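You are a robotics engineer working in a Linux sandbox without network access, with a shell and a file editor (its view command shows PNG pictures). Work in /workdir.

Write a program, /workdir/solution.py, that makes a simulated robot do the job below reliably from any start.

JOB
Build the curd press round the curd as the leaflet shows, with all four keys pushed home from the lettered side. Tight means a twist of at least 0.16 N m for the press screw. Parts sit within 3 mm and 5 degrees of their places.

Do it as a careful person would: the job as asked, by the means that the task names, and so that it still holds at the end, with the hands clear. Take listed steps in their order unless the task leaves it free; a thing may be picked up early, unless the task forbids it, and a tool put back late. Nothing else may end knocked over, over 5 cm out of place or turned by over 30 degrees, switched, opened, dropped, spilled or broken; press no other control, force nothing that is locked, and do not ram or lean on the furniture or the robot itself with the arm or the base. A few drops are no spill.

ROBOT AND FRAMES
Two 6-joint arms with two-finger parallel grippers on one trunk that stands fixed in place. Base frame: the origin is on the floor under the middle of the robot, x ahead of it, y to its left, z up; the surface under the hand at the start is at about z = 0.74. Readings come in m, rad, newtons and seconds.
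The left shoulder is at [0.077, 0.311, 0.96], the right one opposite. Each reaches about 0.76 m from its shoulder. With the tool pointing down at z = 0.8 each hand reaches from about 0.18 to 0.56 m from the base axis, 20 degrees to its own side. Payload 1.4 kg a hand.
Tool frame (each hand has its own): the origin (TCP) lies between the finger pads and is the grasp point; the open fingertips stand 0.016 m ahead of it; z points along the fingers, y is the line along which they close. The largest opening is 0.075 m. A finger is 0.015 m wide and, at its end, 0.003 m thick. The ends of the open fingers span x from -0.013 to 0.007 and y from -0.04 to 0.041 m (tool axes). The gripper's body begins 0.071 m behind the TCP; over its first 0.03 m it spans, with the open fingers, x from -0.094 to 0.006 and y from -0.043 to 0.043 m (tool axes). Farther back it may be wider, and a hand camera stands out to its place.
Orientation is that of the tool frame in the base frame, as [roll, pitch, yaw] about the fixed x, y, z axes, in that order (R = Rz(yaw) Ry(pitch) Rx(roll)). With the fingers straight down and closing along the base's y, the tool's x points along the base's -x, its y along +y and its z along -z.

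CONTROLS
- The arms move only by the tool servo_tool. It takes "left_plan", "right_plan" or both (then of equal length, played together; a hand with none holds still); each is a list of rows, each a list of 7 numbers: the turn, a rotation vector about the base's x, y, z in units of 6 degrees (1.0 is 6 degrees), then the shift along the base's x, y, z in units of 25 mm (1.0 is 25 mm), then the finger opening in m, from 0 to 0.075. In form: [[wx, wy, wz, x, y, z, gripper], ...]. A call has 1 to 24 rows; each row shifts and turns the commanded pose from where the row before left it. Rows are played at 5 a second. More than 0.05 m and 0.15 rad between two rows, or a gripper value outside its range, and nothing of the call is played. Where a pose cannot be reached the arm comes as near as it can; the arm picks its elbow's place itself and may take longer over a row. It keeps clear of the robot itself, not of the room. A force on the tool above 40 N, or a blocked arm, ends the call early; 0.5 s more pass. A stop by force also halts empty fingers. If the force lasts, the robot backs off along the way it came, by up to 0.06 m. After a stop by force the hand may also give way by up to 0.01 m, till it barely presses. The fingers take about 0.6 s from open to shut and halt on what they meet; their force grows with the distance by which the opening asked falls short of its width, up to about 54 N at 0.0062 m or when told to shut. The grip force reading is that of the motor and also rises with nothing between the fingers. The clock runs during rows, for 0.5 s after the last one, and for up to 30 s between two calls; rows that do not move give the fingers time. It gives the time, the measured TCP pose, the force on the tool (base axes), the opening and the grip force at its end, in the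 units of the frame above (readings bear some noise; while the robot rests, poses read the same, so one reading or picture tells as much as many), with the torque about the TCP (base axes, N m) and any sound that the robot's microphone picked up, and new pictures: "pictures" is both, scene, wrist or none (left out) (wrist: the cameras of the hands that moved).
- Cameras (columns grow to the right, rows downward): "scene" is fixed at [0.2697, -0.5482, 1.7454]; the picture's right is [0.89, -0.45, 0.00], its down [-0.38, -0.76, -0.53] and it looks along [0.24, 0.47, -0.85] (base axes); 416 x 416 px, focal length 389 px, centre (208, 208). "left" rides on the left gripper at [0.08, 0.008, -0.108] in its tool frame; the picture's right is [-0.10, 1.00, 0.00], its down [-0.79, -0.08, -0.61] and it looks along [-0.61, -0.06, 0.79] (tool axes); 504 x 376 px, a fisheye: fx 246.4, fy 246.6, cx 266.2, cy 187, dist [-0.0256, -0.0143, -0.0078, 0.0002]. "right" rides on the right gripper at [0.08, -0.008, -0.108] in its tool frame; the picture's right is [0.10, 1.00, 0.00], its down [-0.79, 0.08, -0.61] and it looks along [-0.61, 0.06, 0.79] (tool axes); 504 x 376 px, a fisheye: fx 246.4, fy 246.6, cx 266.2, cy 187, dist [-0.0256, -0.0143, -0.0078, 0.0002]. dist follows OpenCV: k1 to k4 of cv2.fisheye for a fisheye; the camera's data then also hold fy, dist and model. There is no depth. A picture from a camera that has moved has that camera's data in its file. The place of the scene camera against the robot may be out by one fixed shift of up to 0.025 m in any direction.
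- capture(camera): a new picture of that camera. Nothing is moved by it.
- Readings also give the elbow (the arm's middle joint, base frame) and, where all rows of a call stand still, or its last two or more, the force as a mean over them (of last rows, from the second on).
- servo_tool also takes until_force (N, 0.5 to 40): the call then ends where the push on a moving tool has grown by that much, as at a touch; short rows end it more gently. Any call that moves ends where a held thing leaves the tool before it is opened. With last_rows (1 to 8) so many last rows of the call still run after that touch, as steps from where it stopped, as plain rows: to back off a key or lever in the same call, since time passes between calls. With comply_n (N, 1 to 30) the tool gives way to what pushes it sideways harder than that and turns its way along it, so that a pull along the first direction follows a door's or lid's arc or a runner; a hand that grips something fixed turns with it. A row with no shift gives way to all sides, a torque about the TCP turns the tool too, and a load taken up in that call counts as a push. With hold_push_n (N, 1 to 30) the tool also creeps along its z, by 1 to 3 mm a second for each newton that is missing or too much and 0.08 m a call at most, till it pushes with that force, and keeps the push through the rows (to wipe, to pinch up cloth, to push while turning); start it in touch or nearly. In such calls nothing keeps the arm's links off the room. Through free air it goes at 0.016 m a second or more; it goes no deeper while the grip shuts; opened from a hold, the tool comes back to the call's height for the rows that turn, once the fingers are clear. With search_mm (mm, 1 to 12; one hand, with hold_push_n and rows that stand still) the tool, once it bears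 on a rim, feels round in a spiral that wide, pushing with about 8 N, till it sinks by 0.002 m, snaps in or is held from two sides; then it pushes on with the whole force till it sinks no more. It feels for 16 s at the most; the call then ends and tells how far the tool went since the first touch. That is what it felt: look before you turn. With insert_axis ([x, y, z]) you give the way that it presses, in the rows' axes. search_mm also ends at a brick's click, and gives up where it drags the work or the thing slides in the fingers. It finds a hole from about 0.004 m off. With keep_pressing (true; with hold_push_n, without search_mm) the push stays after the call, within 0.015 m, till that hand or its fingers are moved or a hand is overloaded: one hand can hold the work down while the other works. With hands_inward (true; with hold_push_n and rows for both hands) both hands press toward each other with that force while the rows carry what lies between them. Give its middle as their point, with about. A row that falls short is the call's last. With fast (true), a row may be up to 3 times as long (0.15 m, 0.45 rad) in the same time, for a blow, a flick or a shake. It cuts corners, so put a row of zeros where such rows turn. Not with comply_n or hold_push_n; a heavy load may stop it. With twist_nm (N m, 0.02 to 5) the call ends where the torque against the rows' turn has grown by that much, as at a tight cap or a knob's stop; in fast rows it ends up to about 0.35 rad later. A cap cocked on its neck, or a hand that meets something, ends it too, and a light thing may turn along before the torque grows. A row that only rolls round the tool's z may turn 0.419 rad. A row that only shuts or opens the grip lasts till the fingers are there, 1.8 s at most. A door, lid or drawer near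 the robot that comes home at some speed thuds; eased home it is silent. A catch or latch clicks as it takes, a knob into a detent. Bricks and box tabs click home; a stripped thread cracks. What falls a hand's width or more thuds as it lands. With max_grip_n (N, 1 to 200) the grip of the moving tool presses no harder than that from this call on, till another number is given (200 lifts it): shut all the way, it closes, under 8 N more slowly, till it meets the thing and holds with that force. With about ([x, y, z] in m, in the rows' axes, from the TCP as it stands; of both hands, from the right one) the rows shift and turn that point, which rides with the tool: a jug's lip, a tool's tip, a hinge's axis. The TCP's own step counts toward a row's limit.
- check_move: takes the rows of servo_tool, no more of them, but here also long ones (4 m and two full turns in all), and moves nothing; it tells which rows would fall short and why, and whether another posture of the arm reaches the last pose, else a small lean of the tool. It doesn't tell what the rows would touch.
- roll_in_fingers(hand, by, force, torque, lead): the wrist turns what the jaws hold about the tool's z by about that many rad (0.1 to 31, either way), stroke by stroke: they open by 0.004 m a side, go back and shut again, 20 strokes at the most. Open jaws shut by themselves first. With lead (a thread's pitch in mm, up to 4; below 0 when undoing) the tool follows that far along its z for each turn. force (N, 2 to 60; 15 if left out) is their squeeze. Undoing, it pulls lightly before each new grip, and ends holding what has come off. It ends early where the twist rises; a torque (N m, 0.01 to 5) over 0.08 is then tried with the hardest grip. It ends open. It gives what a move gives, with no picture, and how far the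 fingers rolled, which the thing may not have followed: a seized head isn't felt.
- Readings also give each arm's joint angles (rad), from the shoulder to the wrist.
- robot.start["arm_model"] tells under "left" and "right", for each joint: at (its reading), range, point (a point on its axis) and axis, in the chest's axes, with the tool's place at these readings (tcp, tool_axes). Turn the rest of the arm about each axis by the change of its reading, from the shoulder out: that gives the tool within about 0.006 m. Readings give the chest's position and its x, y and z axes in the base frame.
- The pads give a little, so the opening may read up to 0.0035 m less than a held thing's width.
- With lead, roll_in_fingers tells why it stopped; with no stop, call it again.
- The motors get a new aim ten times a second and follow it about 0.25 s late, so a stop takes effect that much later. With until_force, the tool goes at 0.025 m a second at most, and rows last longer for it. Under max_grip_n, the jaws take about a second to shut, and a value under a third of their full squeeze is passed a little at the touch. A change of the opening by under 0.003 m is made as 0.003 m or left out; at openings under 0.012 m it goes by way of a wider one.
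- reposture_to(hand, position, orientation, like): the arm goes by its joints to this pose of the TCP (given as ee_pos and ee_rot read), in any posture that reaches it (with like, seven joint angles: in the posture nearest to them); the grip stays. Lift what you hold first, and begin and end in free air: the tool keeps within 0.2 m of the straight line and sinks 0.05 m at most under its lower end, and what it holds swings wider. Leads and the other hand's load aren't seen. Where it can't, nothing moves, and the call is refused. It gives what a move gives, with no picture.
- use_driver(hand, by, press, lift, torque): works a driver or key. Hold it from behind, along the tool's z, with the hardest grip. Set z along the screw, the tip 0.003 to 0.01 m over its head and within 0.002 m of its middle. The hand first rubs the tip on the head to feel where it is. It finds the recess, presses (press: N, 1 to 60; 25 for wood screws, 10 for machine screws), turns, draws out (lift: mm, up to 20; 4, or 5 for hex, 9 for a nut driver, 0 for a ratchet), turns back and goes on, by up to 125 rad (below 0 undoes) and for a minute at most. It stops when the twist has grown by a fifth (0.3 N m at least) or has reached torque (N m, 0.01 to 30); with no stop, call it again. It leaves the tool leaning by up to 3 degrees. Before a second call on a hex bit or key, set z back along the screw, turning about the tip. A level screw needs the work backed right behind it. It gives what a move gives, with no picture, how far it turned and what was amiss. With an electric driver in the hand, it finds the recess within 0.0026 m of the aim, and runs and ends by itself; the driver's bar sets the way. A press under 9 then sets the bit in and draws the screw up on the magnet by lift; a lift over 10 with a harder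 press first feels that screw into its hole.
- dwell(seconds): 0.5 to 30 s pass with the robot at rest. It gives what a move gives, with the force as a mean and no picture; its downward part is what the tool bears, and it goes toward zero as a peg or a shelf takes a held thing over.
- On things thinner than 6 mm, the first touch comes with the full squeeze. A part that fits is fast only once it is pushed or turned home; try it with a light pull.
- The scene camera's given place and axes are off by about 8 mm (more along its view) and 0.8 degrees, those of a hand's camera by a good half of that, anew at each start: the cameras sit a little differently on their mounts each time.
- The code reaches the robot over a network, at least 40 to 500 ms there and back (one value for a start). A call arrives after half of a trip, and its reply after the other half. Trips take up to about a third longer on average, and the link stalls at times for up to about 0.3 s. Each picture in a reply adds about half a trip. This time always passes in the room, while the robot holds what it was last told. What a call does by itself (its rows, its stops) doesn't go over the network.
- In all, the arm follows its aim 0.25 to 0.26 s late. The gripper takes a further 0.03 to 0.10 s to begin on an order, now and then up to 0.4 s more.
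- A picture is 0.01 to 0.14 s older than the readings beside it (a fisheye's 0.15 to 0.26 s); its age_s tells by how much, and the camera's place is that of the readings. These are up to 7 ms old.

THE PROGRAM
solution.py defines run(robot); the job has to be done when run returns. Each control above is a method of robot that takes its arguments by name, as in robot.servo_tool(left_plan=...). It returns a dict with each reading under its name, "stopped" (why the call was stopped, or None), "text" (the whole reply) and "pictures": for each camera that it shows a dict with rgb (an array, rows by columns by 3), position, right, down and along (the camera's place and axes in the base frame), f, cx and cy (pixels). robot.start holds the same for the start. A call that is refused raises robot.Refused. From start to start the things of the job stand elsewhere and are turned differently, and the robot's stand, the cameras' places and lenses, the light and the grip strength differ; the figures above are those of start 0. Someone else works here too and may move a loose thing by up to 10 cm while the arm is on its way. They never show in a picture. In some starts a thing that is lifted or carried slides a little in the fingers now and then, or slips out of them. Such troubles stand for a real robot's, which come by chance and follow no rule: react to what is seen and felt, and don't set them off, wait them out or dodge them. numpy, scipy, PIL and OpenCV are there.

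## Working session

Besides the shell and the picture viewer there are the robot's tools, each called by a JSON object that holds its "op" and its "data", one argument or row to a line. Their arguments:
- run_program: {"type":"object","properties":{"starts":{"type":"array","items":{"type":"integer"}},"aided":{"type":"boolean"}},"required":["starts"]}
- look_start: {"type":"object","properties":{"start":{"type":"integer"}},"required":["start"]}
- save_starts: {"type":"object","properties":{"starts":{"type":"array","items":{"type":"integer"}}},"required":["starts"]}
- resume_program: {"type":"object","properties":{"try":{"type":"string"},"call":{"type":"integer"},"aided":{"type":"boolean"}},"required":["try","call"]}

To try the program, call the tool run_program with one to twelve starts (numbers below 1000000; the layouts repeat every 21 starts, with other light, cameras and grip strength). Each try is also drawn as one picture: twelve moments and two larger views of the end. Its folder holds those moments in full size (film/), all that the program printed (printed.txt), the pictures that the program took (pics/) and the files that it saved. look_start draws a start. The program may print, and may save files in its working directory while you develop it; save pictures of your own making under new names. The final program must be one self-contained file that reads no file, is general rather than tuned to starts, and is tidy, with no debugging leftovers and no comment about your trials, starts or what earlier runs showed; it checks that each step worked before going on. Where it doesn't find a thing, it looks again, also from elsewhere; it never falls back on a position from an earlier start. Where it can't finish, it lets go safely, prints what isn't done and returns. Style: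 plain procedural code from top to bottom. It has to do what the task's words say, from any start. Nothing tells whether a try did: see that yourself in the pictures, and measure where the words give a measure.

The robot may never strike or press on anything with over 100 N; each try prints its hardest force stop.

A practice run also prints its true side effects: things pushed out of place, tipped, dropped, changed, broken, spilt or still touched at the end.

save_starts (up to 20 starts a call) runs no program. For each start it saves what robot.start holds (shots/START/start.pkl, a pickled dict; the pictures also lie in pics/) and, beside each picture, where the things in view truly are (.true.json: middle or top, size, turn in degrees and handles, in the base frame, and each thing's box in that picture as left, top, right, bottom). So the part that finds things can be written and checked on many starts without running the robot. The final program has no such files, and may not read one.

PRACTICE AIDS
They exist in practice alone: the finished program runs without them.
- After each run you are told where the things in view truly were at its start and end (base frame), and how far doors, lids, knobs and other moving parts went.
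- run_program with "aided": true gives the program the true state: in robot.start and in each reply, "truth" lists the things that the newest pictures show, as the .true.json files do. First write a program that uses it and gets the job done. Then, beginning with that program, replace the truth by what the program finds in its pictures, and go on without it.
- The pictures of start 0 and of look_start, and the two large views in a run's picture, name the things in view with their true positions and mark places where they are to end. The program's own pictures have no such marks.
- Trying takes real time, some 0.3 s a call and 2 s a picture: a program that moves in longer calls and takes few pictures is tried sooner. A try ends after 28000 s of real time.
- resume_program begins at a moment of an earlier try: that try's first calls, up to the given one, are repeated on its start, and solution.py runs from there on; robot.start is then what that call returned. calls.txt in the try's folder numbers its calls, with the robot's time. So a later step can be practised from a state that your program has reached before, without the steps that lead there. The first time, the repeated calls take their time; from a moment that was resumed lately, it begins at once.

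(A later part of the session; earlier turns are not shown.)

```bash
cd /workdir && cat src/g_find.py src/h_room.py
```

```text
# ---------------------------------------------------------------- finding things

# Each colour in log(red / green), log(green / blue) and log brightness: its mean, its scatter, and how the first two go with the third.
COLOURS = {
    "pale": ((0.15, 0.32, 5.11), (0.045, 0.07, 0.28), (-0.22, -0.35)),
    "oak": ((0.32, 0.56, 4.69), (0.065, 0.11, 0.45), (-0.26, -0.24)),
    "walnut": ((0.45, 0.45, 4.13), (0.11, 0.12, 0.5), (-0.14, -0.09)),
    "white": ((0.05, 0.12, 5.25), (0.04, 0.05, 0.26), (-0.1, -0.26)),
    "red": ((0.82, 0.29, 4.31), (0.16, 0.11, 0.4), (-0.22, -0.18)),
    "blue": ((-0.2, -0.16, 4.62), (0.14, 0.11, 0.4), (-0.06, 0.05)),
    "brass": ((0.3, 1.1, 4.52), (0.09, 0.22, 0.4), (-0.29, -0.42)),
    "black": ((0.09, 0.13, 3.9), (0.07, 0.09, 0.45), (0.0, -0.05)),
    "green": ((-0.21, 0.18, 5.02), (0.07, 0.06, 0.4), (0.15, -0.15))}
PASSES_FOR = {"pale": {"oak": 0.4, "white": 0.8}, "oak": {"pale": 0.5, "walnut": 0.4}, "walnut": {"oak": 0.25, "red": 0.2}, "white": {"pale": 0.1}}


def likeness(rgb, colour):
    """How much pixels look like a colour, from 0 to 1."""
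    logs = np.log(np.asarray(rgb, np.float32) + 12)
    a, b, bright = logs[..., 0] - logs[..., 1], logs[..., 1] - logs[..., 2], logs.mean(-1)
    odds = {}
    for name, (mean, scatter, slope) in COLOURS.items():
        c = bright - mean[2]
        square = ((a - mean[0] - slope[0] * c) / scatter[0]) ** 2 + ((b - mean[1] - slope[1] * c) / scatter[1]) ** 2 + (c / scatter[2]) ** 2
        odds[name] = (1 + square / 12) ** -7.5 / float(np.prod(scatter)) ** 0.5
    return sum(odds[name] * share for name, share in {colour: 1.0, **PASSES_FOR.get(colour, {})}.items()) / sum(odds.values())


def colour_match(view, thing, T):
    """How well the colour of a thing shows on its visible faces."""
    skin = thing.form.skin[::max(1, len(thing.form.skin) // 400)]
    if thing in job.trays:
        rim = thing.kind.form.points[thing.kind.form.points[:, 2] > -0.1 * MM]
        inner, outer = (pixels(view, carry(inv(view.pose) @ T, rim * scale)) for scale in (0.95, 1.09))
        both = is_clear(view, inner) & is_clear(view, outer)
        return float(np.mean(likeness(sample(view.rgb, inner), "pale") * likeness(sample(view.rgb, outer), "green") * both) / max(both.mean(), 0.1))
    skin = skin[skin[:, 2] > 46 * MM] if thing.form is SCREW else skin
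    for form, place in [(thing.form, T)] + in_the_way(thing, view):
        skin = skin[~hidden_by(form.boxes, carry(inv(place), view.pose[:3, 3]), carry(inv(place) @ T, skin), 0)]
    uv = pixels(view, carry(inv(view.pose) @ T, skin))
    uv = uv[is_clear(view, uv)]
    return float(likeness(sample(view.rgb, uv), thing.kind.colour).mean()) if len(uv) else 0.0


def silhouette(form, R, level):
    """Points round the outline, seen from above, of what reaches up to level, from the shape's middle; and their outward directions."""
    area = np.zeros((1000, 1000), np.uint8)
    boxes = (corners_of(form.boxes) - middle_of(form)) @ R.T
    for corners in boxes[boxes[..., 2].max(1) - boxes[..., 2].min() >= level * MM]:
        cv2.fillConvexPoly(area, cv2.convexHull(np.round(corners[:, :2] * 2000 + 500).astype(np.int32)), 1)
    ring = max(cv2.findContours(area, cv2.RETR_EXTERNAL, cv2.CHAIN_APPROX_NONE)[0], key=len)[:, 0]
    along = np.roll(ring, -3, 0) - np.roll(ring, 3, 0)
    some = np.linspace(0, len(ring), 36, endpoint=False).astype(int) + len(ring) // 72
    return (ring[some] - 500) / 2000, np.arctan2(along[some, 0], -along[some, 1])


def accounted_for(view):
    """Where a picture shows the room beyond the table, or parts that are already known."""
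    covered = np.zeros_like(view.clear)
    green = cv2.morphologyEx((likeness(view.rgb, "green") > 0.7).astype(np.uint8), cv2.MORPH_OPEN, np.ones((5, 5)))
    patches = [p for p in cv2.findContours(green, cv2.RETR_EXTERNAL, cv2.CHAIN_APPROX_SIMPLE)[0] if cv2.contourArea(p) > 2500]
    if patches:
        table = cv2.fillConvexPoly(covered.copy(), cv2.convexHull(np.vstack(patches)), 1)
        covered = 1 - cv2.dilate(table, np.ones((25, 25)))
    for thing in known_things():
        if thing not in job.trays:
            for box in thing.form.boxes:
                points = carry(inv(view.pose) @ pose_of(thing), np.stack(np.meshgrid(*np.linspace(*box, 3).T), -1).reshape(-1, 3))
                if points[:, 2].min() > 0:
                    cv2.fillConvexPoly(covered, cv2.convexHull(np.round(pixels(view, points)).astype(np.int32)), 1)
    return covered


def top_view(view, plane, cell, colour):
    """For a grid of points on a level: how much an edge shows there in each of twelve directions, and how much a colour."""
    uv = pixels(view, carry(inv(view.pose), plane))
    clear = (cv2.erode(is_clear(view, uv).astype(np.uint8), np.ones((3, 3))) > 0) & (sample(view.taken, uv) == 0)
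    rgb = sample(cv2.GaussianBlur(view.rgb, (0, 0), max(0.5, 0.3 * cell / MM)), uv).astype(np.float32)
    channels = cv2.transform(rgb, MIX)
    channels /= cv2.GaussianBlur(channels[..., 0], (0, 0), 2.0)[..., None] + 40
    du, dv = (cv2.Scharr(channels, -1, *order, scale=1 / 32) for order in ((1, 0), (0, 1)))
    cosine, sine = (du * du - dv * dv).sum(-1), (2 * du * dv).sum(-1)
    strength = np.hypot(cosine, sine) + (0.6 * EDGE_FLOOR) ** 2
    edges = [np.maximum(cosine * float(np.cos(2 * a)) + sine * float(np.sin(2 * a)), 0) / strength for a in np.arange(12) * np.pi / 12]
    return [np.where(clear, cv2.blur(edge ** 3, (3, 3)), 0.2) for edge in edges], np.where(clear, likeness(rgb, colour), 0.3)


def guesses(view, kind, R, levels, period, region, count):
    """The places within region where a top view of the picture looks most like a kind of part lying as R."""
    size = norm(kind.form.high - kind.form.low)
    cell = float(np.clip(size / 60, 1.5 * MM, 5 * MM))
    rim = int(size / 2 / cell) + 4
    xs, ys = (np.arange(a - rim * cell, b + rim * cell, cell) for a, b in zip(*region))
    yaws = np.arange(0, period, np.clip(4 * cell / size / DEG, 3, 10)) * DEG
    merit = np.zeros((len(yaws), (len(ys) - 2 * rim) // 2, (len(xs) - 2 * rim) // 2), np.float32)

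    def at(image, offset):
        j, i = rim + np.round(offset).astype(int)
        return image[i::2, j::2][:merit.shape[1], :merit.shape[2]]

    for level in levels:
        plane = np.stack(np.broadcast_arrays(xs[None], ys[:, None], (TABLE + TRAY) / 2 + level * MM), -1)
        edges, colour = top_view(view, plane, cell, kind.colour)
        points, outward = silhouette(kind.form, R, level)
        for total, yaw in zip(merit, yaws):
            for point, a in zip(points @ rz(yaw)[:2, :2].T / cell, outward + yaw):
                step = 2 * np.array([np.cos(a), np.sin(a)])
                total += at(edges[round(a / np.pi * 12) % 12], point) + 0.6 * at(colour, point - step) - 0.4 * at(colour, point + step)
    found = []
    for _ in range(count):
        k, i, j = np.unravel_index(merit.argmax(), merit.shape)
        point = plane[rim + 2 * i, rim + 2 * j]
        sight = point - view.pose[:3, 3]
        point = point + sight / sight[2] * (ground(point[None])[0] - (TABLE + TRAY) / 2) * (size < 0.28)
        found.append((merit[k, i, j] / len(levels), frame(point, rz(yaws[k]) @ R) @ frame(-middle_of(kind.form))))
        merit[np.abs(wrap(yaws - yaws[k], period * DEG)) < 20 * DEG, max(0, i - 2):i + 3, max(0, j - 2):j + 3] = 0
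    return found


def ground(points):
    """The height of the table or tray under points."""
    height = np.full(len(points), TABLE)
    for tray in job.trays:
        if tray.local is not None:
            height[(np.abs(carry(inv(tray.local), points))[:, :2] <= tray.form.high[:2]).all(1)] = TRAY
    return height


def settled(thing, T):
    """The pose in which a thing comes to rest from T, and how closely that is known."""
    form = thing.form
    if thing in job.trays or form is BASE:
        return frame([*T[:2, 3], TABLE + 45 * MM if form is BASE else TRAY], rz(yaw_of(T))), (0.2, 0.5)
    body = np.vstack([form.points, form.skin])
    centre = -8 * MM * Y if "key" in thing.name else 44 * MM * Z if form is SCREW else middle_of(form)
    for _ in range(3):
        points = carry(T, body)
        need = ground(points) - points[:, 2]
        arms = (points - carry(T, centre))[need > need.max() - 20 * MM]
        need = need[need > need.max() - 20 * MM]
        some = slice(None, None, max(1, len(need) // 250))
        tilt_x, tilt_y, rise = linprog([0, 0, 1], -np.column_stack([arms[:, 1], -arms[:, 0], np.ones(len(arms))])[some], -need[some],
                                       bounds=[(-0.12, 0.12)] * 2 + [(None, None)]).x
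        T = shifted(pivot(carry(T, centre), [tilt_x, tilt_y, 0]) @ T, rise * Z)
        if np.hypot(tilt_x, tilt_y) < 0.01:
            break
    heights = ground(np.vstack([carry(T, body) + 3 * MM * way for way in (X, -X, Y, -Y)]))
    return T, (5, 2.5) if np.ptp(heights) > 0 or form is SCREW else (1.5, 0.7) if "key" in thing.name else (0.4, 0.5)


def lay(thing, T, yaw_doubt=4, place_doubt=5):
    """Believe that a thing lies at rest about at T."""
    T, (tilt_doubt, height_doubt) = settled(thing, T)
    M = lever(T[:3, 3] - carry(T, middle_of(thing.form)))
    attach(thing, None, T, M @ spread([tilt_doubt, tilt_doubt, yaw_doubt], [place_doubt, place_doubt, height_doubt]) @ M.T)


def overlaps(thing, T):
    """Whether a thing at T would share its room with another part."""
    points = carry(T, thing.form.skin[::max(1, len(thing.form.skin) // 200)])
    return any(inside(carry(inv(pose_of(other)), points), other.form.boxes).mean() > 0.12
               for other in known_things() if other is not thing and other not in job.trays)


def evidence(view, thing, found):
    """How well a fit bears out that the thing is there, from 0 to 1, and how much that counts."""
    whole = SimpleNamespace(**{**vars(view), "clear": np.ones_like(view.clear)})
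    points, tangents, weights = outline(whole, thing.form, found.pose)
    if found.length < 25:
        return 0.0, 0.0
    share = found.length / max(found.length, weights @ drawn(view, found.pose, points, tangents)[2])
    sharpness = min(1.0, 0.3 / norm(found.pose[:3, 3] - view.pose[:3, 3]))
    return found.score * min(1.0, 0.4 + colour_match(view, thing, found.pose)) - 0.003 * found.strain, (share * sharpness) ** 2


def verdict(marks):
    score, weight = np.array(marks).T
    return (score @ weight + 0.03) / (weight.sum() + 0.15)


def confirm(thing, views):
    """Whether the views show a thing about where it is believed to be; if so its pose is learnt, else forgotten."""
    thing.mark = verdict([evidence(view, thing, sighting(view, thing)) for view in views])
    if thing.mark < 0.33:
        thing.local = None
        return False
    for view in views:
        observe(view, thing)
    return True


def find(thing, views, region, rests=None, count=6):
    """Search the views for a thing within region; if it is there, learn its pose."""
    options, thing.local = [], None
    for view in views:
        view.pose = pose_of(view.camera)
        view.taken = accounted_for(view)
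        for rest in rests or thing.kind.rests:
            options += [(merit, T, view) for merit, T in guesses(view, thing.kind, *rest, region, count)]
    best, tried = (0.0, None), []
    for _, T, view in sorted(options, key=lambda o: -o[0]):
        if len(tried) >= 2 * count or any(norm(gap(T, U)[3:]) < 4 * MM and norm(gap(T, U)[:3]) < 6 * DEG for U in tried):
            continue
        lay(thing, T)
        if overlaps(thing, thing.local):
            continue
        tried.append(T)
        found = sighting(view, thing)
        marks = [evidence(view, thing, found)]
        if marks[0][0] < max(0.3, best[0] - 0.1):
            continue
        lay(thing, found.pose, 1.5, 1.5)
        marks += [evidence(other, thing, sighting(other, thing)) for other in views if other is not view]
        if verdict(marks) > best[0] and not overlaps(thing, thing.local):
            best = verdict(marks), thing.local
    thing.local, thing.mark = None, best[0]
    if best[0] < 0.37:
        return False
    lay(thing, best[1], 2, 2)
    for view in views:
        observe(view, thing)
    return True


def credible(found):
    return found.score > 0.45 and found.length > 30 and found.strain < 40


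def observe(view, thing):
    """Learn from a picture where a thing is, if it shows about where it is believed to be."""
    found = sighting(view, thing)
    if credible(found):
        learn(*found.lesson)


def keep_view(arm):
    """The arm's newest picture, with its camera's pose as an unknown of its own, so that it stays of use."""
    view, here = arm.view, pose_of(arm.camera)
    view.camera = add_node(None, here, np.zeros((6, 6)))
    copy = np.eye(len(job.covariance))
    copy[view.camera.slot] = sensitivity(arm.camera, here[:3, 3])
    job.covariance = copy @ job.covariance @ copy.T
    return view


def add_thing(name, side=0):
    job.things.append(add_node(None, None, np.zeros((6, 6)), name=name, kind=KINDS[name], form=KINDS[name].form, seat=None,
                               last_seen=np.array([0.42, 0.33 * side, TRAY])))
    return job.things[-1]


def find_tray(arm, tray, views):
    """Find a tray by its outline and its racked parts together, and then each of these parts in its rack."""
    racks = [(name, frame(np.array(place) * MM, R)) for name, place, R in RACKS[arm.name]]
    tray.form = laden(tray.kind.form, [(KINDS[name].form, T) for name, T in racks])
    found = find(tray, views[:1], side_region(arm, 0.3, 0.62, 0.15, 0.5))
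    for view in views * found:
        get_bearings(view)
        observe(view, tray)
    tray.form = tray.kind.form
    if found:
        parts = [add_thing(name, arm.side) for name, _ in racks]
        for part, (_, T) in zip(parts, racks):
            attach(part, tray, T, spread([0.6, 0.6, 0.8], [1.2, 1.2, 0.4]))
        for part in parts:
            confirm(part, views)
    return found


def side_region(arm, near=0.24, far=0.68, inner=0.0, outer=0.6):
    return (near, min(inner * arm.side, outer * arm.side)), (far, max(inner * arm.side, outer * arm.side))


def keyhole_signs(view, base):
    """For each keyhole that a picture could show, on either side: a vote for the base's lettered side being its -y, and its weight."""
    view.pose, T, votes = pose_of(view.camera), pose_of(base), []
    eye = carry(inv(T), view.pose[:3, 3])
    for end, side in itertools.product(BOTH, BOTH):
        hole = np.array([100 * end, 65 * side, -18.7]) * MM
        patch = hole + np.array([[[x + dx, 0, dz] for dx in (-2, 0, 2) for dz in (-2, 0, 2)] for x in (0, -11, 11)]) * MM
        uv = pixels(view, carry(inv(view.pose) @ T, patch))
        size = 9 * MM * side * unit(eye - hole)[1] / norm(eye - hole) * view.focal[0]
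        hidden = any(hidden_by(form.boxes, carry(inv(U), view.pose[:3, 3]), carry(inv(U) @ T, hole[None]), 4 * MM)[0] for form, U in in_the_way(base, view))
        if size > 2.5 and is_clear(view, uv).all() and not hidden:
            light = sample(view.rgb, uv).mean((1, 2)) + 3
            votes.append((-side * np.clip((0.85 - light[0] / light[1:].min()) / 0.15, -1, 1), size - 2))
    return votes


# ---------------------------------------------------------------- room to move

def solid(*blocks):
    return SimpleNamespace(boxes=np.array(blocks), low=np.min(blocks, (0, 1)), high=np.max(blocks, (0, 1)))


TRUNK = solid(block(280, 860, 800, 865, x=28), block(70, 70, 860, 1500, x=-30))
BEYOND_REACH = solid(block(400, 2000, 740, 1000, x=900))
LINK = solid(block(300, 80, -40, 75, x=125))


def gripper_solid(opening):
    reach = opening / MM / 2
    return solid(*[block(8 - back, thick, top, bottom, x=(8 + back) / 2, y=s * (reach + thick / 2)) for s in BOTH
                   for back, thick, top, bottom in ((-16, 4, 2, 16), (-30, 7, -14, 2), (-50, 15, -35, -14), (-78, 24, -60, -35))],
                 block(106, 100, -101, -60, x=-41), block(76, 76, -275, -101, x=-44), block(115, 40, -150, -100, x=48))


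def gripper_balls(opening):
    """Balls, as x, y, z and radius in the tool's frame, that cover the gripper."""
    balls = [(x, s * (opening / MM / 2 + r), z, r) for s in BOTH
             for z, back, r in ((14.5, -8, 1.5), (8, -13, 2), (0, -20, 2.6), (-10, -28, 3.2), (-22, -38, 5), (-36, -54, 8), (-50, -70, 11.5))
             for x in np.linspace(back + r, 9 - r, 4)]
    balls += [(x, y, -76, 20) for x in (-78, -53, -28, -3) for y in (-34, 0, 34)]
    balls += [(-44, 0, -110, 48), (-44, 0, -160, 48), (87, 0, -117, 28), (55, 0, -128, 18), (25, 0, -135, 18)]
    return np.array(balls) * MM


def posture(arm, T):
    """The joint readings at which the tool truly is at T."""
    return joints_for(arm.side, inv(pose_of(arm.parent)) @ T) - true_joints(arm, 0)


def tool_at(arm, q):
    return pose_of(arm.parent) @ chain(arm.side, true_joints(arm, q))[2]


def arm_solids(arm, q, opening):
    axes, points, T = chain(arm.side, true_joints(arm, q))
    shoulder = pose_of(arm.parent)
    links = [(unit(b - a), a) for a, b in zip(points[1:3], points[2:4])]
    return [(gripper_solid(opening), shoulder @ T)] + [
        (LINK, shoulder @ frame(start, np.column_stack([way, axes[1], np.cross(way, axes[1])]))) for way, start in links]


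def other_arm(arm):
    return job.arms[arm is job.arms[0]]


def obstacles(*but):
    """The shapes and poses of all that the arms have to keep clear of, besides each other."""
    things = [(thing.form, pose_of(thing)) for thing in known_things() if thing not in but]
    cleats = [(solid(*CLEATS[hand]), tray.local) for hand, tray in zip(HANDS, job.trays) if tray.local is not None]
    return things + cleats + [(TRUNK, np.eye(4)), (BEYOND_REACH, np.eye(4))]


def box_distance(points, low, high):
    beyond = np.maximum(low.astype(np.float32) - points, points - high.astype(np.float32))
    outside = np.maximum(beyond, 0)
    return np.sqrt(np.einsum("ij,ij->i", outside, outside)) + np.minimum(np.maximum(np.maximum(beyond[:, 0], beyond[:, 1]), beyond[:, 2]), 0)


def clearance(centres, radii, solids, far=30 * MM, floor=TABLE):
    """For each set of balls, the least distance to the table and the solids, up to far."""
    flat = centres.reshape(-1, 3).astype(np.float32)
    radii = np.broadcast_to(radii, centres.shape[:-1]).ravel().astype(np.float32)
    room = np.minimum(flat[:, 2] - floor - radii, far)
    for form, T in solids:
        corners = carry(T, corners_of([np.array([form.low, form.high])])[0])
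        near = np.arange(len(flat))
        for axis in (2, 1, 0):
            near = near[np.abs(flat[near, axis] - corners[:, axis].mean()) < np.ptp(corners[:, axis]) / 2 + radii[near] + far]
        local = carry(inv(T), flat[near]).astype(np.float32)
        for box in form.boxes if len(near) else ():
            room[near] = np.minimum(room[near], box_distance(local, *box) - radii[near])
    return room.reshape(centres.shape[:-1]).min(-1, initial=far)


def arm_room(arm, q, opening, solids, load=(), floor=TABLE):
    """The clearance of an arm at each of the postures q; load are points that ride with the tool."""
    _, points, T = chain(arm.side, true_joints(arm, q))
    balls = np.vstack([gripper_balls(opening), np.pad(np.reshape(load, (-1, 3)), ((0, 0), (0, 1)))])
    links = [points[..., 2, :] + share * (points[..., 3, :] - points[..., 2, :]) for share in (0, 0.25, 0.5, 0.75, 1)]
    centres = np.concatenate([carry(T, balls[:, :3]), np.stack(links, -2)], -2)
    return clearance(carry(pose_of(arm.parent), centres), np.r_[balls[:, 3], [55 * MM] * 5], solids, floor=floor)


def load_of(arm):
    if arm.held is None:
        return ()
    return carry(arm.held.local, arm.held.form.points[::max(1, len(arm.held.form.points) // 150)])


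def raised(arm, q, height):
    """A posture with the tool higher up, leaning outward as far as that takes."""
    T = tool_at(arm, q)
    across = unit(np.cross(T[:3, 3] - pose_of(arm.parent)[:3, 3], Z))
    options = posture(arm, nudged(T, np.array([[*across * lean, 0, 0, height] for lean in np.arange(0, 1, 0.1)])))
    possible = (leeway(options) > min(0.05, leeway(q)) - 1e-6) & (np.abs(options - q).max(1) < 1.5)
    return options[possible.argmax()] if possible.any() else q - [0, height / 0.4, 0, 0, 0, 0]


def arch(start, over_start, over_goal, goal):
    t = np.linspace(0, 1, 16 + int(np.abs(goal - start) @ [25, 25, 20, 10, 10, 8]))[:, None]
    s = 1 - t
    return s ** 5 * start + (5 * s ** 4 * t + 10 * s ** 3 * t ** 2) * over_start + (10 * s ** 2 * t ** 3 + 5 * s * t ** 4) * over_goal + t ** 5 * goal


def route(arm, goal, opening):
    """Postures that lead clear of everything to the posture goal, arching as high as needed; None if there are none."""
    other, load, ends = other_arm(arm), load_of(arm), np.array([arm.q, goal])
    hazards = [(obstacles(arm.held), 20 * MM), (arm_solids(other, other.q, other.width), 30 * MM)]
    rooms = [arm_room(arm, ends, opening, solids, load) for solids, _ in hazards]
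    heights = np.array([0, 30, 60, 100, 150, 220]) * MM
    overs = [[raised(arm, q, height) for height in heights] for q in ends]
    best = -7 * MM, None
    for i, j in sorted(itertools.product(range(len(heights)), repeat=2), key=lambda pair: pair[0] ** 2 + pair[1] ** 2):
        path = arch(arm.q, overs[0][i], overs[1][j], goal)
        if leeway(path).min() < min(0.03, leeway(ends).min()) - 0.01:
            continue
        away = norm(tool_at(arm, path)[:, None, :3, 3] - tool_at(arm, ends)[:, :3, 3])
        spare = min((arm_room(arm, path, opening, solids, load) - np.minimum(wanted, (room - 1 * MM + 0.15 * away).min(1))).min()
                    for (solids, wanted), room in zip(hazards, rooms))
        best = max(best, (spare, path), key=lambda pair: pair[0])
        if spare >= -1e-6:
            break
    return best[1]
```

```bash
cd /workdir && cat src/i_grasp.py src/j_move.py
```

```text
# ---------------------------------------------------------------- choosing a grasp

PAD_POINT = 10 * MM


def pinches(points, axes, width, leans=range(-48, 49, 6), skews=(0,), top=1000, cost=0.0):
    """Tool poses in a part's frame that close along the axes at the points (x, y, z in mm, and a cost), at many leans.

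    A skewed tool comes at the part askew, and the part rights itself between the closing fingers.
    """
    axis, point, flip, lean, skew = map(np.array, zip(*itertools.product(axes, points, BOTH, leans, skews)))
    closing, down = axis * flip[:, None], np.where(np.abs(axis[:, 2:]) > 0.9, Y, -Z)
    R = np.stack([np.cross(closing, down), closing, down], -1) @ ry(lean * DEG)
    tool, gripped = (frame(point[:, :3] * MM, axes) @ frame(-PAD_POINT * Z) for axes in (R @ rx(skew * DEG), R))
    bite = top - (carry(tool, [[0, s * width * MM / 2, 16 * MM] for s in BOTH])[..., 2] / MM).max(1)
    cost = cost + point[:, 3] + np.abs(skew) / 15 + np.maximum(8 - bite, 0) / 8
    return tuple(column[bite > 3] for column in (tool, gripped, np.full(len(R), width * MM), cost))


def grasp_table(*groups):
    tool, gripped, width, cost = map(np.concatenate, zip(*groups))
    return SimpleNamespace(tool=tool, gripped=gripped, width=width, cost=cost)


def some_of(table, rows):
    return SimpleNamespace(**{name: column[rows] for name, column in vars(table).items()})


ALL_ROUND = rz(np.arange(12) * np.pi / 12) @ Y
SKEWS = range(-24, 25, 6)
STEEP = range(-78, 79, 6)
KEY_GRASPS = grasp_table(pinches([(0, y, z, abs(y + 11) / 20 + (z - 2) / 10) for y in (-11, -15, -19) for z in (2, 4, 6)], [X], 16, STEEP))
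GRASPS = {
    "base": grasp_table(pinches([(x, 0, -4, abs(x) / 15) for x in (0, -12, 12)], [Y], 60.4, skews=(0, -8, 8))),
    "plate": grasp_table(pinches([(x, 0, z, abs(x) / 40) for x in (0, -15, 15, -30, 30) for z in (9, 10.5, 12)], [Y], 57, skews=SKEWS, top=11)),
    "curd": grasp_table(pinches([(x, 0, z, abs(x) / 12 + (z - 20) / 20) for x in (0, -8, 8) for z in (20, 28)], [Y], 54, skews=SKEWS, top=40)),
    "side board": grasp_table(pinches([(x, 0, z, abs(x) / 50 + abs(z - 68) / 30) for x in (0, -25, 25) for z in (64, 68, 70, 72)], [Y], 14, skews=SKEWS, top=74)),
    "end board": grasp_table(pinches([(0, y, z, abs(y) / 25 + abs(z - 56) / 30) for y in (0, -12, 12) for z in (52, 56, 58, 60)], [X], 10, skews=SKEWS, top=62)),
    "follower": grasp_table(pinches([(0, 0, 22, 0), (0, 0, 26, 0.3)], ALL_ROUND, 32)),
    "pad": grasp_table(pinches([(0, 0, z, (z - 15) / 6) for z in (15, 17, 19)], ALL_ROUND, 18, STEEP)),
    "upright": grasp_table(pinches([(0, 0, z, abs(z - 100) / 100) for z in (70, 85, 100, 115, 125)], [Y], 26, range(-90, 91, 3))),
    "long key": KEY_GRASPS,
    "short key": KEY_GRASPS,
    "beam": grasp_table(pinches([(x, 0, z, abs(x) / 50 + (z - 11) / 40) for x in (0, -20, 20, -40, 40) for z in (11, 15, 19)], [Y], 40, skews=SKEWS, top=22)),
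    "screw": grasp_table(pinches([(0, 0, 57, 0)], [Y], 13), pinches([(0, 0, 55, 0)], [X], 55.5, STEEP, cost=0.2))}


def opening_for(width):
    return min(width + 9 * MM, 0.075)


def rate_poses(arm, T, width, solids, rated):
    """Lower the marks in rated by how cramped the arm is with the tool at T; minus infinity where it cannot be there."""
    live = np.isfinite(rated)
    marks = np.full(rated.shape, -np.inf)
    for size in np.unique(width):
        some = live & (width == size)
        q = posture(arm, T[some])
        free = leeway(q)
        room = np.full(len(q), -1.0)
        room[free > 0.03] = arm_room(arm, q[free > 0.03], opening_for(size), solids)
        marks[some] = np.where(room > -1 * MM, -np.maximum(5 * np.maximum(0.2 - free, 0), np.maximum(1 - room / (5 * MM), 0) ** 2), -np.inf)
    return np.minimum(rated, marks)


def ways_out(T):
    """Three directions in which the hand may leave a pose: backward, slanting and upward."""
    return np.array([unit(-T[..., :3, 2] * (1 - share) + Z * share) for share in (0, 0.5, 1)])


def rate_visit(arm, T, width, solids, rated):
    """Rate tool poses that the open hand has to get to or leave, for each of its ways out."""
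    rated = rate_poses(arm, T, width, solids, rated)
    marks = np.array([rated - 0.02 * i for i in range(3)])
    for (i, way), distance in itertools.product(enumerate(ways_out(T)), (15 * MM, 45 * MM)):
        marks[i] = rate_poses(arm, shifted(T, way * distance), width, solids, marks[i])
    return marks


def rate_pick(arm, table, T, solids, way=Z):
    """Marks for taking a thing that lies at T with each grasp, and drawing it out along way."""
    tools = T @ table.tool
    marks = rate_poses(arm, shifted(tools, 25 * MM * way), table.width, [], np.where(tools[..., 2, 2] < -0.3, 0.0, -np.inf))
    return rate_visit(arm, tools, table.width, solids, marks) - table.cost / 2 - 0.3 * (1 + tools[..., 2, 2])


def rate_place(arm, table, T, before, solids):
    """Marks for bringing a thing by way of the poses before to T with each grasp, and leaving it there."""
    tools = T @ table.gripped
    marks = np.zeros(tools.shape[:-2])
    for U in before:
        marks = rate_poses(arm, U @ table.gripped, table.width, solids, marks)
    return rate_visit(arm, tools, table.width, solids, marks) - table.cost / 2 - 0.3 * (1 + tools[..., 2, 2])


def seat_for(thing, on, place, R, way=-Z, depth=5, lead=(0, 0, 0), slant=7, shove=3.5, final=True, cost=0.0):
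    """A place (mm) for a part on another (None: the room): how it is turned, and the way and depth that it goes in.

    With a lead, the part is offered that far aside and tilted by up to slant degrees, so that one corner,
    its toe, goes in first; the toe is then shoved into the seat's corner with so many newtons each way.
    """
    local, aside = frame(np.array(place) * MM, R), np.array(lead) * MM
    corners = carry(local, corners_of(thing.form.boxes).reshape(-1, 3))
    front = corners[corners @ way > (corners @ way).max() - 0.5 * MM]
    middle, half = (front.max(0) + front.min(0)) / 2, np.ptp(front, axis=0) / 2
    tilt = np.cross(way, np.sign(aside) * np.minimum(2.5 * MM / (half + 1e-9), slant * DEG))
    return Node(on=on, local=local, way=way, depth=depth * MM, aside=aside, tilt=tilt, shove=-shove * np.sign(aside), final=final, cost=cost,
                toe=carry(inv(local), middle - np.sign(aside) * half), foot=carry(inv(local), middle), sole=carry(inv(local), front))


def seat_pose(seat):
    return pose_of(seat.on) @ seat.local


def seat_way(seat):
    return pose_of(seat.on)[:3, :3] @ seat.way


def entry_pose(seat, deep, aside=0.0, tilted=0.0):
    """The pose of a part whose toe has gone deep past the seat's mouth, with shares of the seat's lead and tilt."""
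    local = pivot(carry(seat.local, seat.toe), seat.tilt * tilted) @ seat.local
    return pose_of(seat.on) @ shifted(local, seat.way * (deep - seat.depth) + seat.aside * aside)


def misfit(thing, seat):
    """How far a part is short of its seat, how far beside its line, and how much it is turned from it."""
    T, home, way = pose_of(thing), seat_pose(seat), seat_way(seat)
    off = carry(home, seat.foot) - carry(T, seat.foot)
    angle = np.arccos(min(1.0, abs(T[:3, 2] @ home[:3, 2]))) if thing.name in ("pad", "screw") else norm(gap(T, home)[:3])
    return off @ way, norm(off - way * (off @ way)), angle


def sunk(thing, seat, point):
    """How far a point of a part's sole has gone past the mouth of its seat."""
    return seat.depth - (carry(seat_pose(seat), point) - carry(pose_of(thing), point)) @ seat_way(seat)


def engaged(thing, seat):
    """Whether a part is already some way into a seat."""
    short, beside, angle = misfit(thing, seat)
    return seat.on is not None and short < seat.depth - 6 * MM and beside < 3 * MM and angle < 8 * DEG


def rate_seat(arm, thing, table, seat, solids):
    before = [pose_of(thing)] if engaged(thing, seat) else [entry_pose(seat, -15 * MM, 1, 1), entry_pose(seat, 0, 1, 1), entry_pose(seat, seat.depth / 2)]
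    return rate_place(arm, table, seat_pose(seat), before, solids).max(0) - seat.cost


def free_spots(thing, solids):
    """Poses in which a thing could be put down on the level, clear of everything else."""
    form, spots = thing.form, []
    rng = np.random.default_rng(0)
    for R, _, _ in thing.kind.rests:
        corners = corners_of(form.boxes).reshape(-1, 3) @ R.T
        if form is not SCREW or R is not FLAT:
            places = rng.uniform([0.34, -0.45, 0], [0.56, 0.45, 0], (600, 3)) - corners[:, 2].min() * Z
            spots.append(frame(places, rz(rng.uniform(0, 2 * np.pi, 600)) @ R))
    spots = np.concatenate(spots)
    points = carry(spots, form.points[::max(1, len(form.points) // 60)])
    heights = np.array([ground((points + 6 * MM * way).reshape(-1, 3)).reshape(points.shape[:2]) for way in (X, -X, Y, -Y)])
    level = (np.ptp(heights, axis=(0, 2)) == 0) & (points[..., 0].min(1) > 0.3)
    lifts = heights[0, :, :1] * Z
    clear = clearance(points + lifts[:, None] + 14 * MM * Z, 0, solids) > 12 * MM
    return shifted(spots, lifts)[level & clear][:120]


def plan_move(thing, seats, stops=()):
    """The best arm and grasp to take a thing to one of the seats; else to one of the stops or to a free spot, to take it anew there."""
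    table, solids = GRASPS[thing.name], obstacles(thing)
    if thing.parent in job.arms:
        arms, picks = [thing.parent], [np.zeros(1)]
        first = grasp_table((inv(thing.local)[None], inv(thing.local)[None], [thing.parent.grip_width], [0.0]))
    else:
        arms, first = job.arms, table
        picks = [rate_pick(arm, table, pose_of(thing), solids, -seat_way(thing.seat) if thing.seat else Z).max(0) for arm in arms]
    stops = [] if any(engaged(thing, stop) for stop in stops) else list(stops)
    options = [(-np.inf, None, 0, None)]
    for (arm, pick), seat in itertools.product(zip(arms, picks), seats + stops):
        rows = np.flatnonzero(np.isfinite(pick))
        if len(rows):
            marks = pick[rows] + rate_seat(arm, thing, some_of(first, rows), seat, solids)
            options.append((marks.max(), arm, rows[marks.argmax()], seat))
    if max(option[0] for option in options) < -1.3 - min(seat.cost for seat in seats):
        spots = free_spots(thing, solids)
        onward = np.full(len(spots), -6.0)
        for arm in job.arms:
            place = np.max([rate_seat(arm, thing, table, seat, solids) for seat in seats + stops], 0)
            rows = best_rows(place)
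            onward = np.maximum(onward, (rate_pick(arm, some_of(table, rows), spots[:, None], solids).max(0) + place[rows]).max(1, initial=-np.inf))
        for arm, pick in zip(arms, picks):
            rows = best_rows(pick)
            marks = rate_place(arm, some_of(first, rows), spots[:, None], [shifted(spots[:, None], 20 * MM * Z)], solids).max(0)
            marks += pick[rows] + onward[:, None] - 0.5
            if marks.size:
                k, i = np.unravel_index(marks.argmax(), marks.shape)
                options.append((marks[k, i], arm, rows[i], seat_for(thing, None, spots[k, :3, 3] / MM, spots[k, :3, :3], final=False)))
    mark, arm, row, seat = max(options, key=lambda option: option[0])
    if arm is None:
        raise Trouble(f"no hand can take the {thing.name} to its place")
    return SimpleNamespace(mark=mark, arm=arm, grasp=some_of(first, [row]), seat=seat)


def best_rows(marks, count=30):
    """The best few grasps, and a spread of the others that are possible."""
    order = np.argsort(-marks)[:np.isfinite(marks).sum()]
    return np.unique(np.r_[order[:count // 2], order[:len(order) // 2 + 1:max(1, len(order) // count)]])


# ---------------------------------------------------------------- moving the soft arms

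ROW_UNITS = np.repeat([6 * DEG, 25 * MM], 3)
WIDE = 0.075
WEIGHTS = {"base": 13.0, "plate": 0.3, "curd": 1.9, "side board": 0.9, "end board": 0.3, "follower": 0.4, "pad": 0.4,
           "upright": 0.7, "long key": 0.1, "beam": 1.4, "short key": 0.1, "screw": 0.8}


def give(arm, q, force, point):
    """How far the joints yield when the tool exerts a force at a point of its own frame."""
    axes, points, T = chain(arm.side, q)
    return (np.cross(axes, carry(T, point)[..., None, :] - points) * force[..., None, :]).sum(-1) / JOINT_STIFFNESS


def burden(arm, q):
    """How far the joints yield to the weight of what the hand holds."""
    if arm.held is None:
        return 0 * q
    return give(arm, q, WEIGHTS[arm.held.name] * Z, carry(arm.held.local, middle_of(arm.held.form)))


def send(arm, commands, **options):
    """Have the robot play commanded postures, one a row."""
    T = chain(arm.side, np.vstack([arm.command, commands]))[2]
    steps = gap(T[:-1], T[1:])
    parts = np.maximum(norm(steps[:, :3]) / 0.149, norm(steps[:, 3:]) / 0.049).astype(int) + 1
    rows = [[*map(float, step / ROW_UNITS), float(arm.opening)] for step in np.repeat(steps / parts[:, None], parts, 0)]
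    for first in range(0, len(rows), 24):
        reply = job.robot.servo_tool(**{arm.name + "_plan": rows[first:first + 24]}, **options)
        take_readings(reply)
        if reply["stopped"]:
            arm.command, arm.slack = arm.q, np.zeros(6)
            raise Trouble(f"the {arm.name} arm was stopped: {reply['stopped']}")
    arm.command = commands[-1]


def drive(arm, postures, efforts):
    """Command postures, the first being the present one, so that the joints get there with the efforts in spite of their sticking."""
    wanted, commands = postures + efforts, []
    arm.slack = np.clip((arm.command - wanted[0]) / JOINT_STICKING, -1, 1)
    for q, step in zip(wanted[1:], np.diff(wanted, axis=0)):
        arm.slack = np.clip(arm.slack + step / 0.0008, -1, 1)
        commands.append(q + arm.slack * JOINT_STICKING)
    send(arm, commands + commands[-1:])


def follow(arm, path, pace=1.0):
    """Go through free air along postures, starting and stopping gently; a part of the miss at the end is put down to the command."""
    T = chain(arm.side, path)[2]
    steps = gap(T[:-1], T[1:])
    along = np.r_[0, np.cumsum(np.maximum(norm(steps[:, :3]) / 0.14, norm(steps[:, 3:]) / 0.042) / pace + 1e-9)]
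    marks = np.linspace(0, along[-1], int(along[-1] / 20) + 2)
    for start, end in zip(marks, marks[1:]):
        ramp = np.arange(1, int(end - start) + 4)
        speeds = np.minimum(np.minimum(ramp, ramp[::-1]), 3)
        ticks = start + (end - start) * np.cumsum(speeds) / speeds.sum()
        postures = np.vstack([arm.q, np.column_stack([np.interp(ticks, along, joint) for joint in path.T])])
        drive(arm, postures, burden(arm, postures))
        miss = norm(tool_at(arm, arm.q)[:3, 3] - tool_at(arm, postures[-1])[:3, 3])
        if miss > 20 * MM:
            raise Trouble(f"the {arm.name} arm is held up")
        meant, reached, commanded = chain(arm.side, np.array([postures[-1], arm.q, arm.command]))[2]
        corrected = joints_for(arm.side, nudged(commanded, np.clip(miss / (6 * MM), 0.3, 0.8) * gap(meant, reached)))
        arm.command = corrected if np.isfinite(corrected).all() else arm.command


def reachable(arm, T):
    q = posture(arm, T)
    if leeway(q).min() < -0.02:
        raise Trouble(f"the {arm.name} arm cannot reach far enough")
    return q


def glide(arm, T, pace=0.35):
    """Take the tool straight to T."""
    reachable(arm, T)
    path = posture(arm, between(pose_of(arm), T, 12))
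    follow(arm, path[np.isfinite(path).all(1)], pace)


def land(arm, T, within=1 * MM):
    """glide, and again while the tool has come to rest too far off."""
    for _ in range(4):
        glide(arm, T)
        if norm((pose_of(arm) - T)[:3, 3] * [1, 1, 0.6]) < within:
            return


def set_fingers(arm, opening, **options):
    arm.opening = opening
    send(arm, [arm.command], **options)


def rest_pose(arm):
    return frame([0.29, 0.45 * arm.side, 1.0], aim(20 * arm.side, 5))


def make_way(arm, postures):
    """Send the other arm to its rest if it is near where this one is going."""
    other = other_arm(arm)
    if arm_room(arm, postures, WIDE, arm_solids(other, other.q, other.width), load_of(arm), floor=0).min() < 25 * MM:
        travel(other, rest_pose(other), insist=False)


def travel(arm, T, opening=None, insist=True):
    """Take the tool to T round all that is in the way."""
    goal, other = reachable(arm, T), other_arm(arm)
    opening = arm.opening if opening is None else opening
    if insist:
        make_way(arm, goal[None])
    path = route(arm, goal, max(opening, arm.width))
    if path is None and insist:
        travel(other, rest_pose(other), insist=False)
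        path = route(arm, goal, max(opening, arm.width))
    if path is None:
        raise Trouble(f"the {arm.name} arm finds no free way")
    arm.opening = opening
    follow(arm, path, 1.0 if arm.held is None else 0.75)


# ---------------------------------------------------------------- looking

def vantages():
    """Camera poses all round the origin that have it in a part of the picture which the fingers leave free."""
    bearing, height, distance, roll, aside = np.array(list(itertools.product(
        range(0, 360, 20), (22, 35, 48, 62, 78), (0.17, 0.22, 0.29), range(-90, 91, 30), (-30, 0, 30)))).T
    sight = rz(bearing * DEG) @ ry(-(90 + height) * DEG) @ rz(-90 * DEG)
    return frame(-sight[:, :, 2] * distance[:, None], sight @ rz(roll * DEG) @ rx(-18 * DEG) @ ry(aside * DEG))


VANTAGES = vantages()


def best_view(arm, points, slant, screens=()):
    """The cost and the tool pose of the best look at points; slant gives the cost of each direction to look from."""
    cameras = shifted(VANTAGES, points.mean(0))
    tools = cameras @ inv(arm.camera.local)
    q, solids = posture(arm, tools), obstacles()
    live = leeway(q) > 0.08
    offsets = VANTAGES[live, :3, 3]
    cost = norm(offsets) / 0.15 + slant(unit(offsets)) + 0.12 * norm(q[live] - arm.q) + 2 * np.maximum(0.25 - leeway(q[live]), 0)
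    eyes, which = np.unique(cameras[live, :3, 3].round(5), axis=0, return_inverse=True)
    starts, ends, hidden = np.repeat(eyes, len(points), 0), np.tile(points, (len(eyes), 1)), False
    for form, T in solids + list(screens):
        hidden = hidden | hidden_by(form.boxes, carry(inv(T), starts), carry(inv(T), ends), -1 * MM)
    cost += 4 * np.reshape(hidden, (len(eyes), len(points))).mean(1)[which.ravel()]
    order = np.argsort(cost)
    for some in np.split(order, range(60, len(order), 60)):
        free = np.minimum(arm_room(arm, q[live][some], WIDE, solids) + 10 * MM, arm_room(arm, q[live][some], WIDE, screens)) > 29 * MM
        if free.any():
            return cost[some[free.argmax()]], tools[live][some[free.argmax()]]
    return np.inf, None


def look(arm, *things):
    """Take a picture and learn from it where the things are; which of them it showed."""
    age_wobble(other_arm(arm))
    take_view(arm, job.robot.capture(camera=arm.name)["pictures"][arm.name])
    get_bearings(arm.view)
    return [thing for thing in things if thing.local is not None and track(arm.view, thing)]


def slide_of(thing, turns, shifts):
    """The covariance of a held thing's turning about the finger pads and sliding between them."""
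    M = lever(thing.local[:3, 3] - PAD_POINT * Z)
    return M @ spread(turns, shifts) @ M.T


def track(view, thing):
    """observe, allowing for the thing having slid in the fingers or been nudged if the picture fits that clearly better."""
    found = sighting(view, thing)
    if found.score < 0.8 and found.length > 30 and thing not in job.trays and (thing.seat is None or thing.seat.on is None):
        kept = job.covariance.copy()
        loosen(thing, slide_of(thing, [1, 7, 1], [5, 0.5, 5]) if thing.parent in job.arms else spread([1, 1, 5], [6, 6, 1]))
        shifted_find = sighting(view, thing)
        if shifted_find.score > found.score + 0.1 and credible(shifted_find):
            found = shifted_find
        else:
            job.covariance = kept
    if credible(found):
        learn(*found.lesson)
    return credible(found)


def lookouts(arm):
    return [frame([x, y * arm.side, z], aim(yaw * arm.side, lean))
            for x, y, z, yaw, lean in ((0.42, 0.15, 1.0, -40, 20), (0.36, 0.33, 0.99, 0, 5), (0.48, 0.35, 0.98, 5, 25))]


def view_from(arm, T):
    travel(arm, T, WIDE)
    look(arm, *job.trays, job.base)
    return keep_view(arm)


def seek(thing):
    """Search for a thing: from above the side of the table where it last was, then from above the other."""
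    near = min(job.arms, key=lambda arm: -arm.side * thing.last_seen[1])
    for arm in (near, other_arm(near)):
        views = []
        for T in sorted(lookouts(arm), key=lambda T: norm(T[:2, 3] - thing.last_seen[:2])):
            views.append(view_from(arm, T))
            if find(thing, views, side_region(arm, inner=-0.1)) and (thing.mark > 0.55 or len(views) == 3):
                return
            thing.local = None
    raise Trouble(f"the {thing.name} is nowhere to be seen")
```

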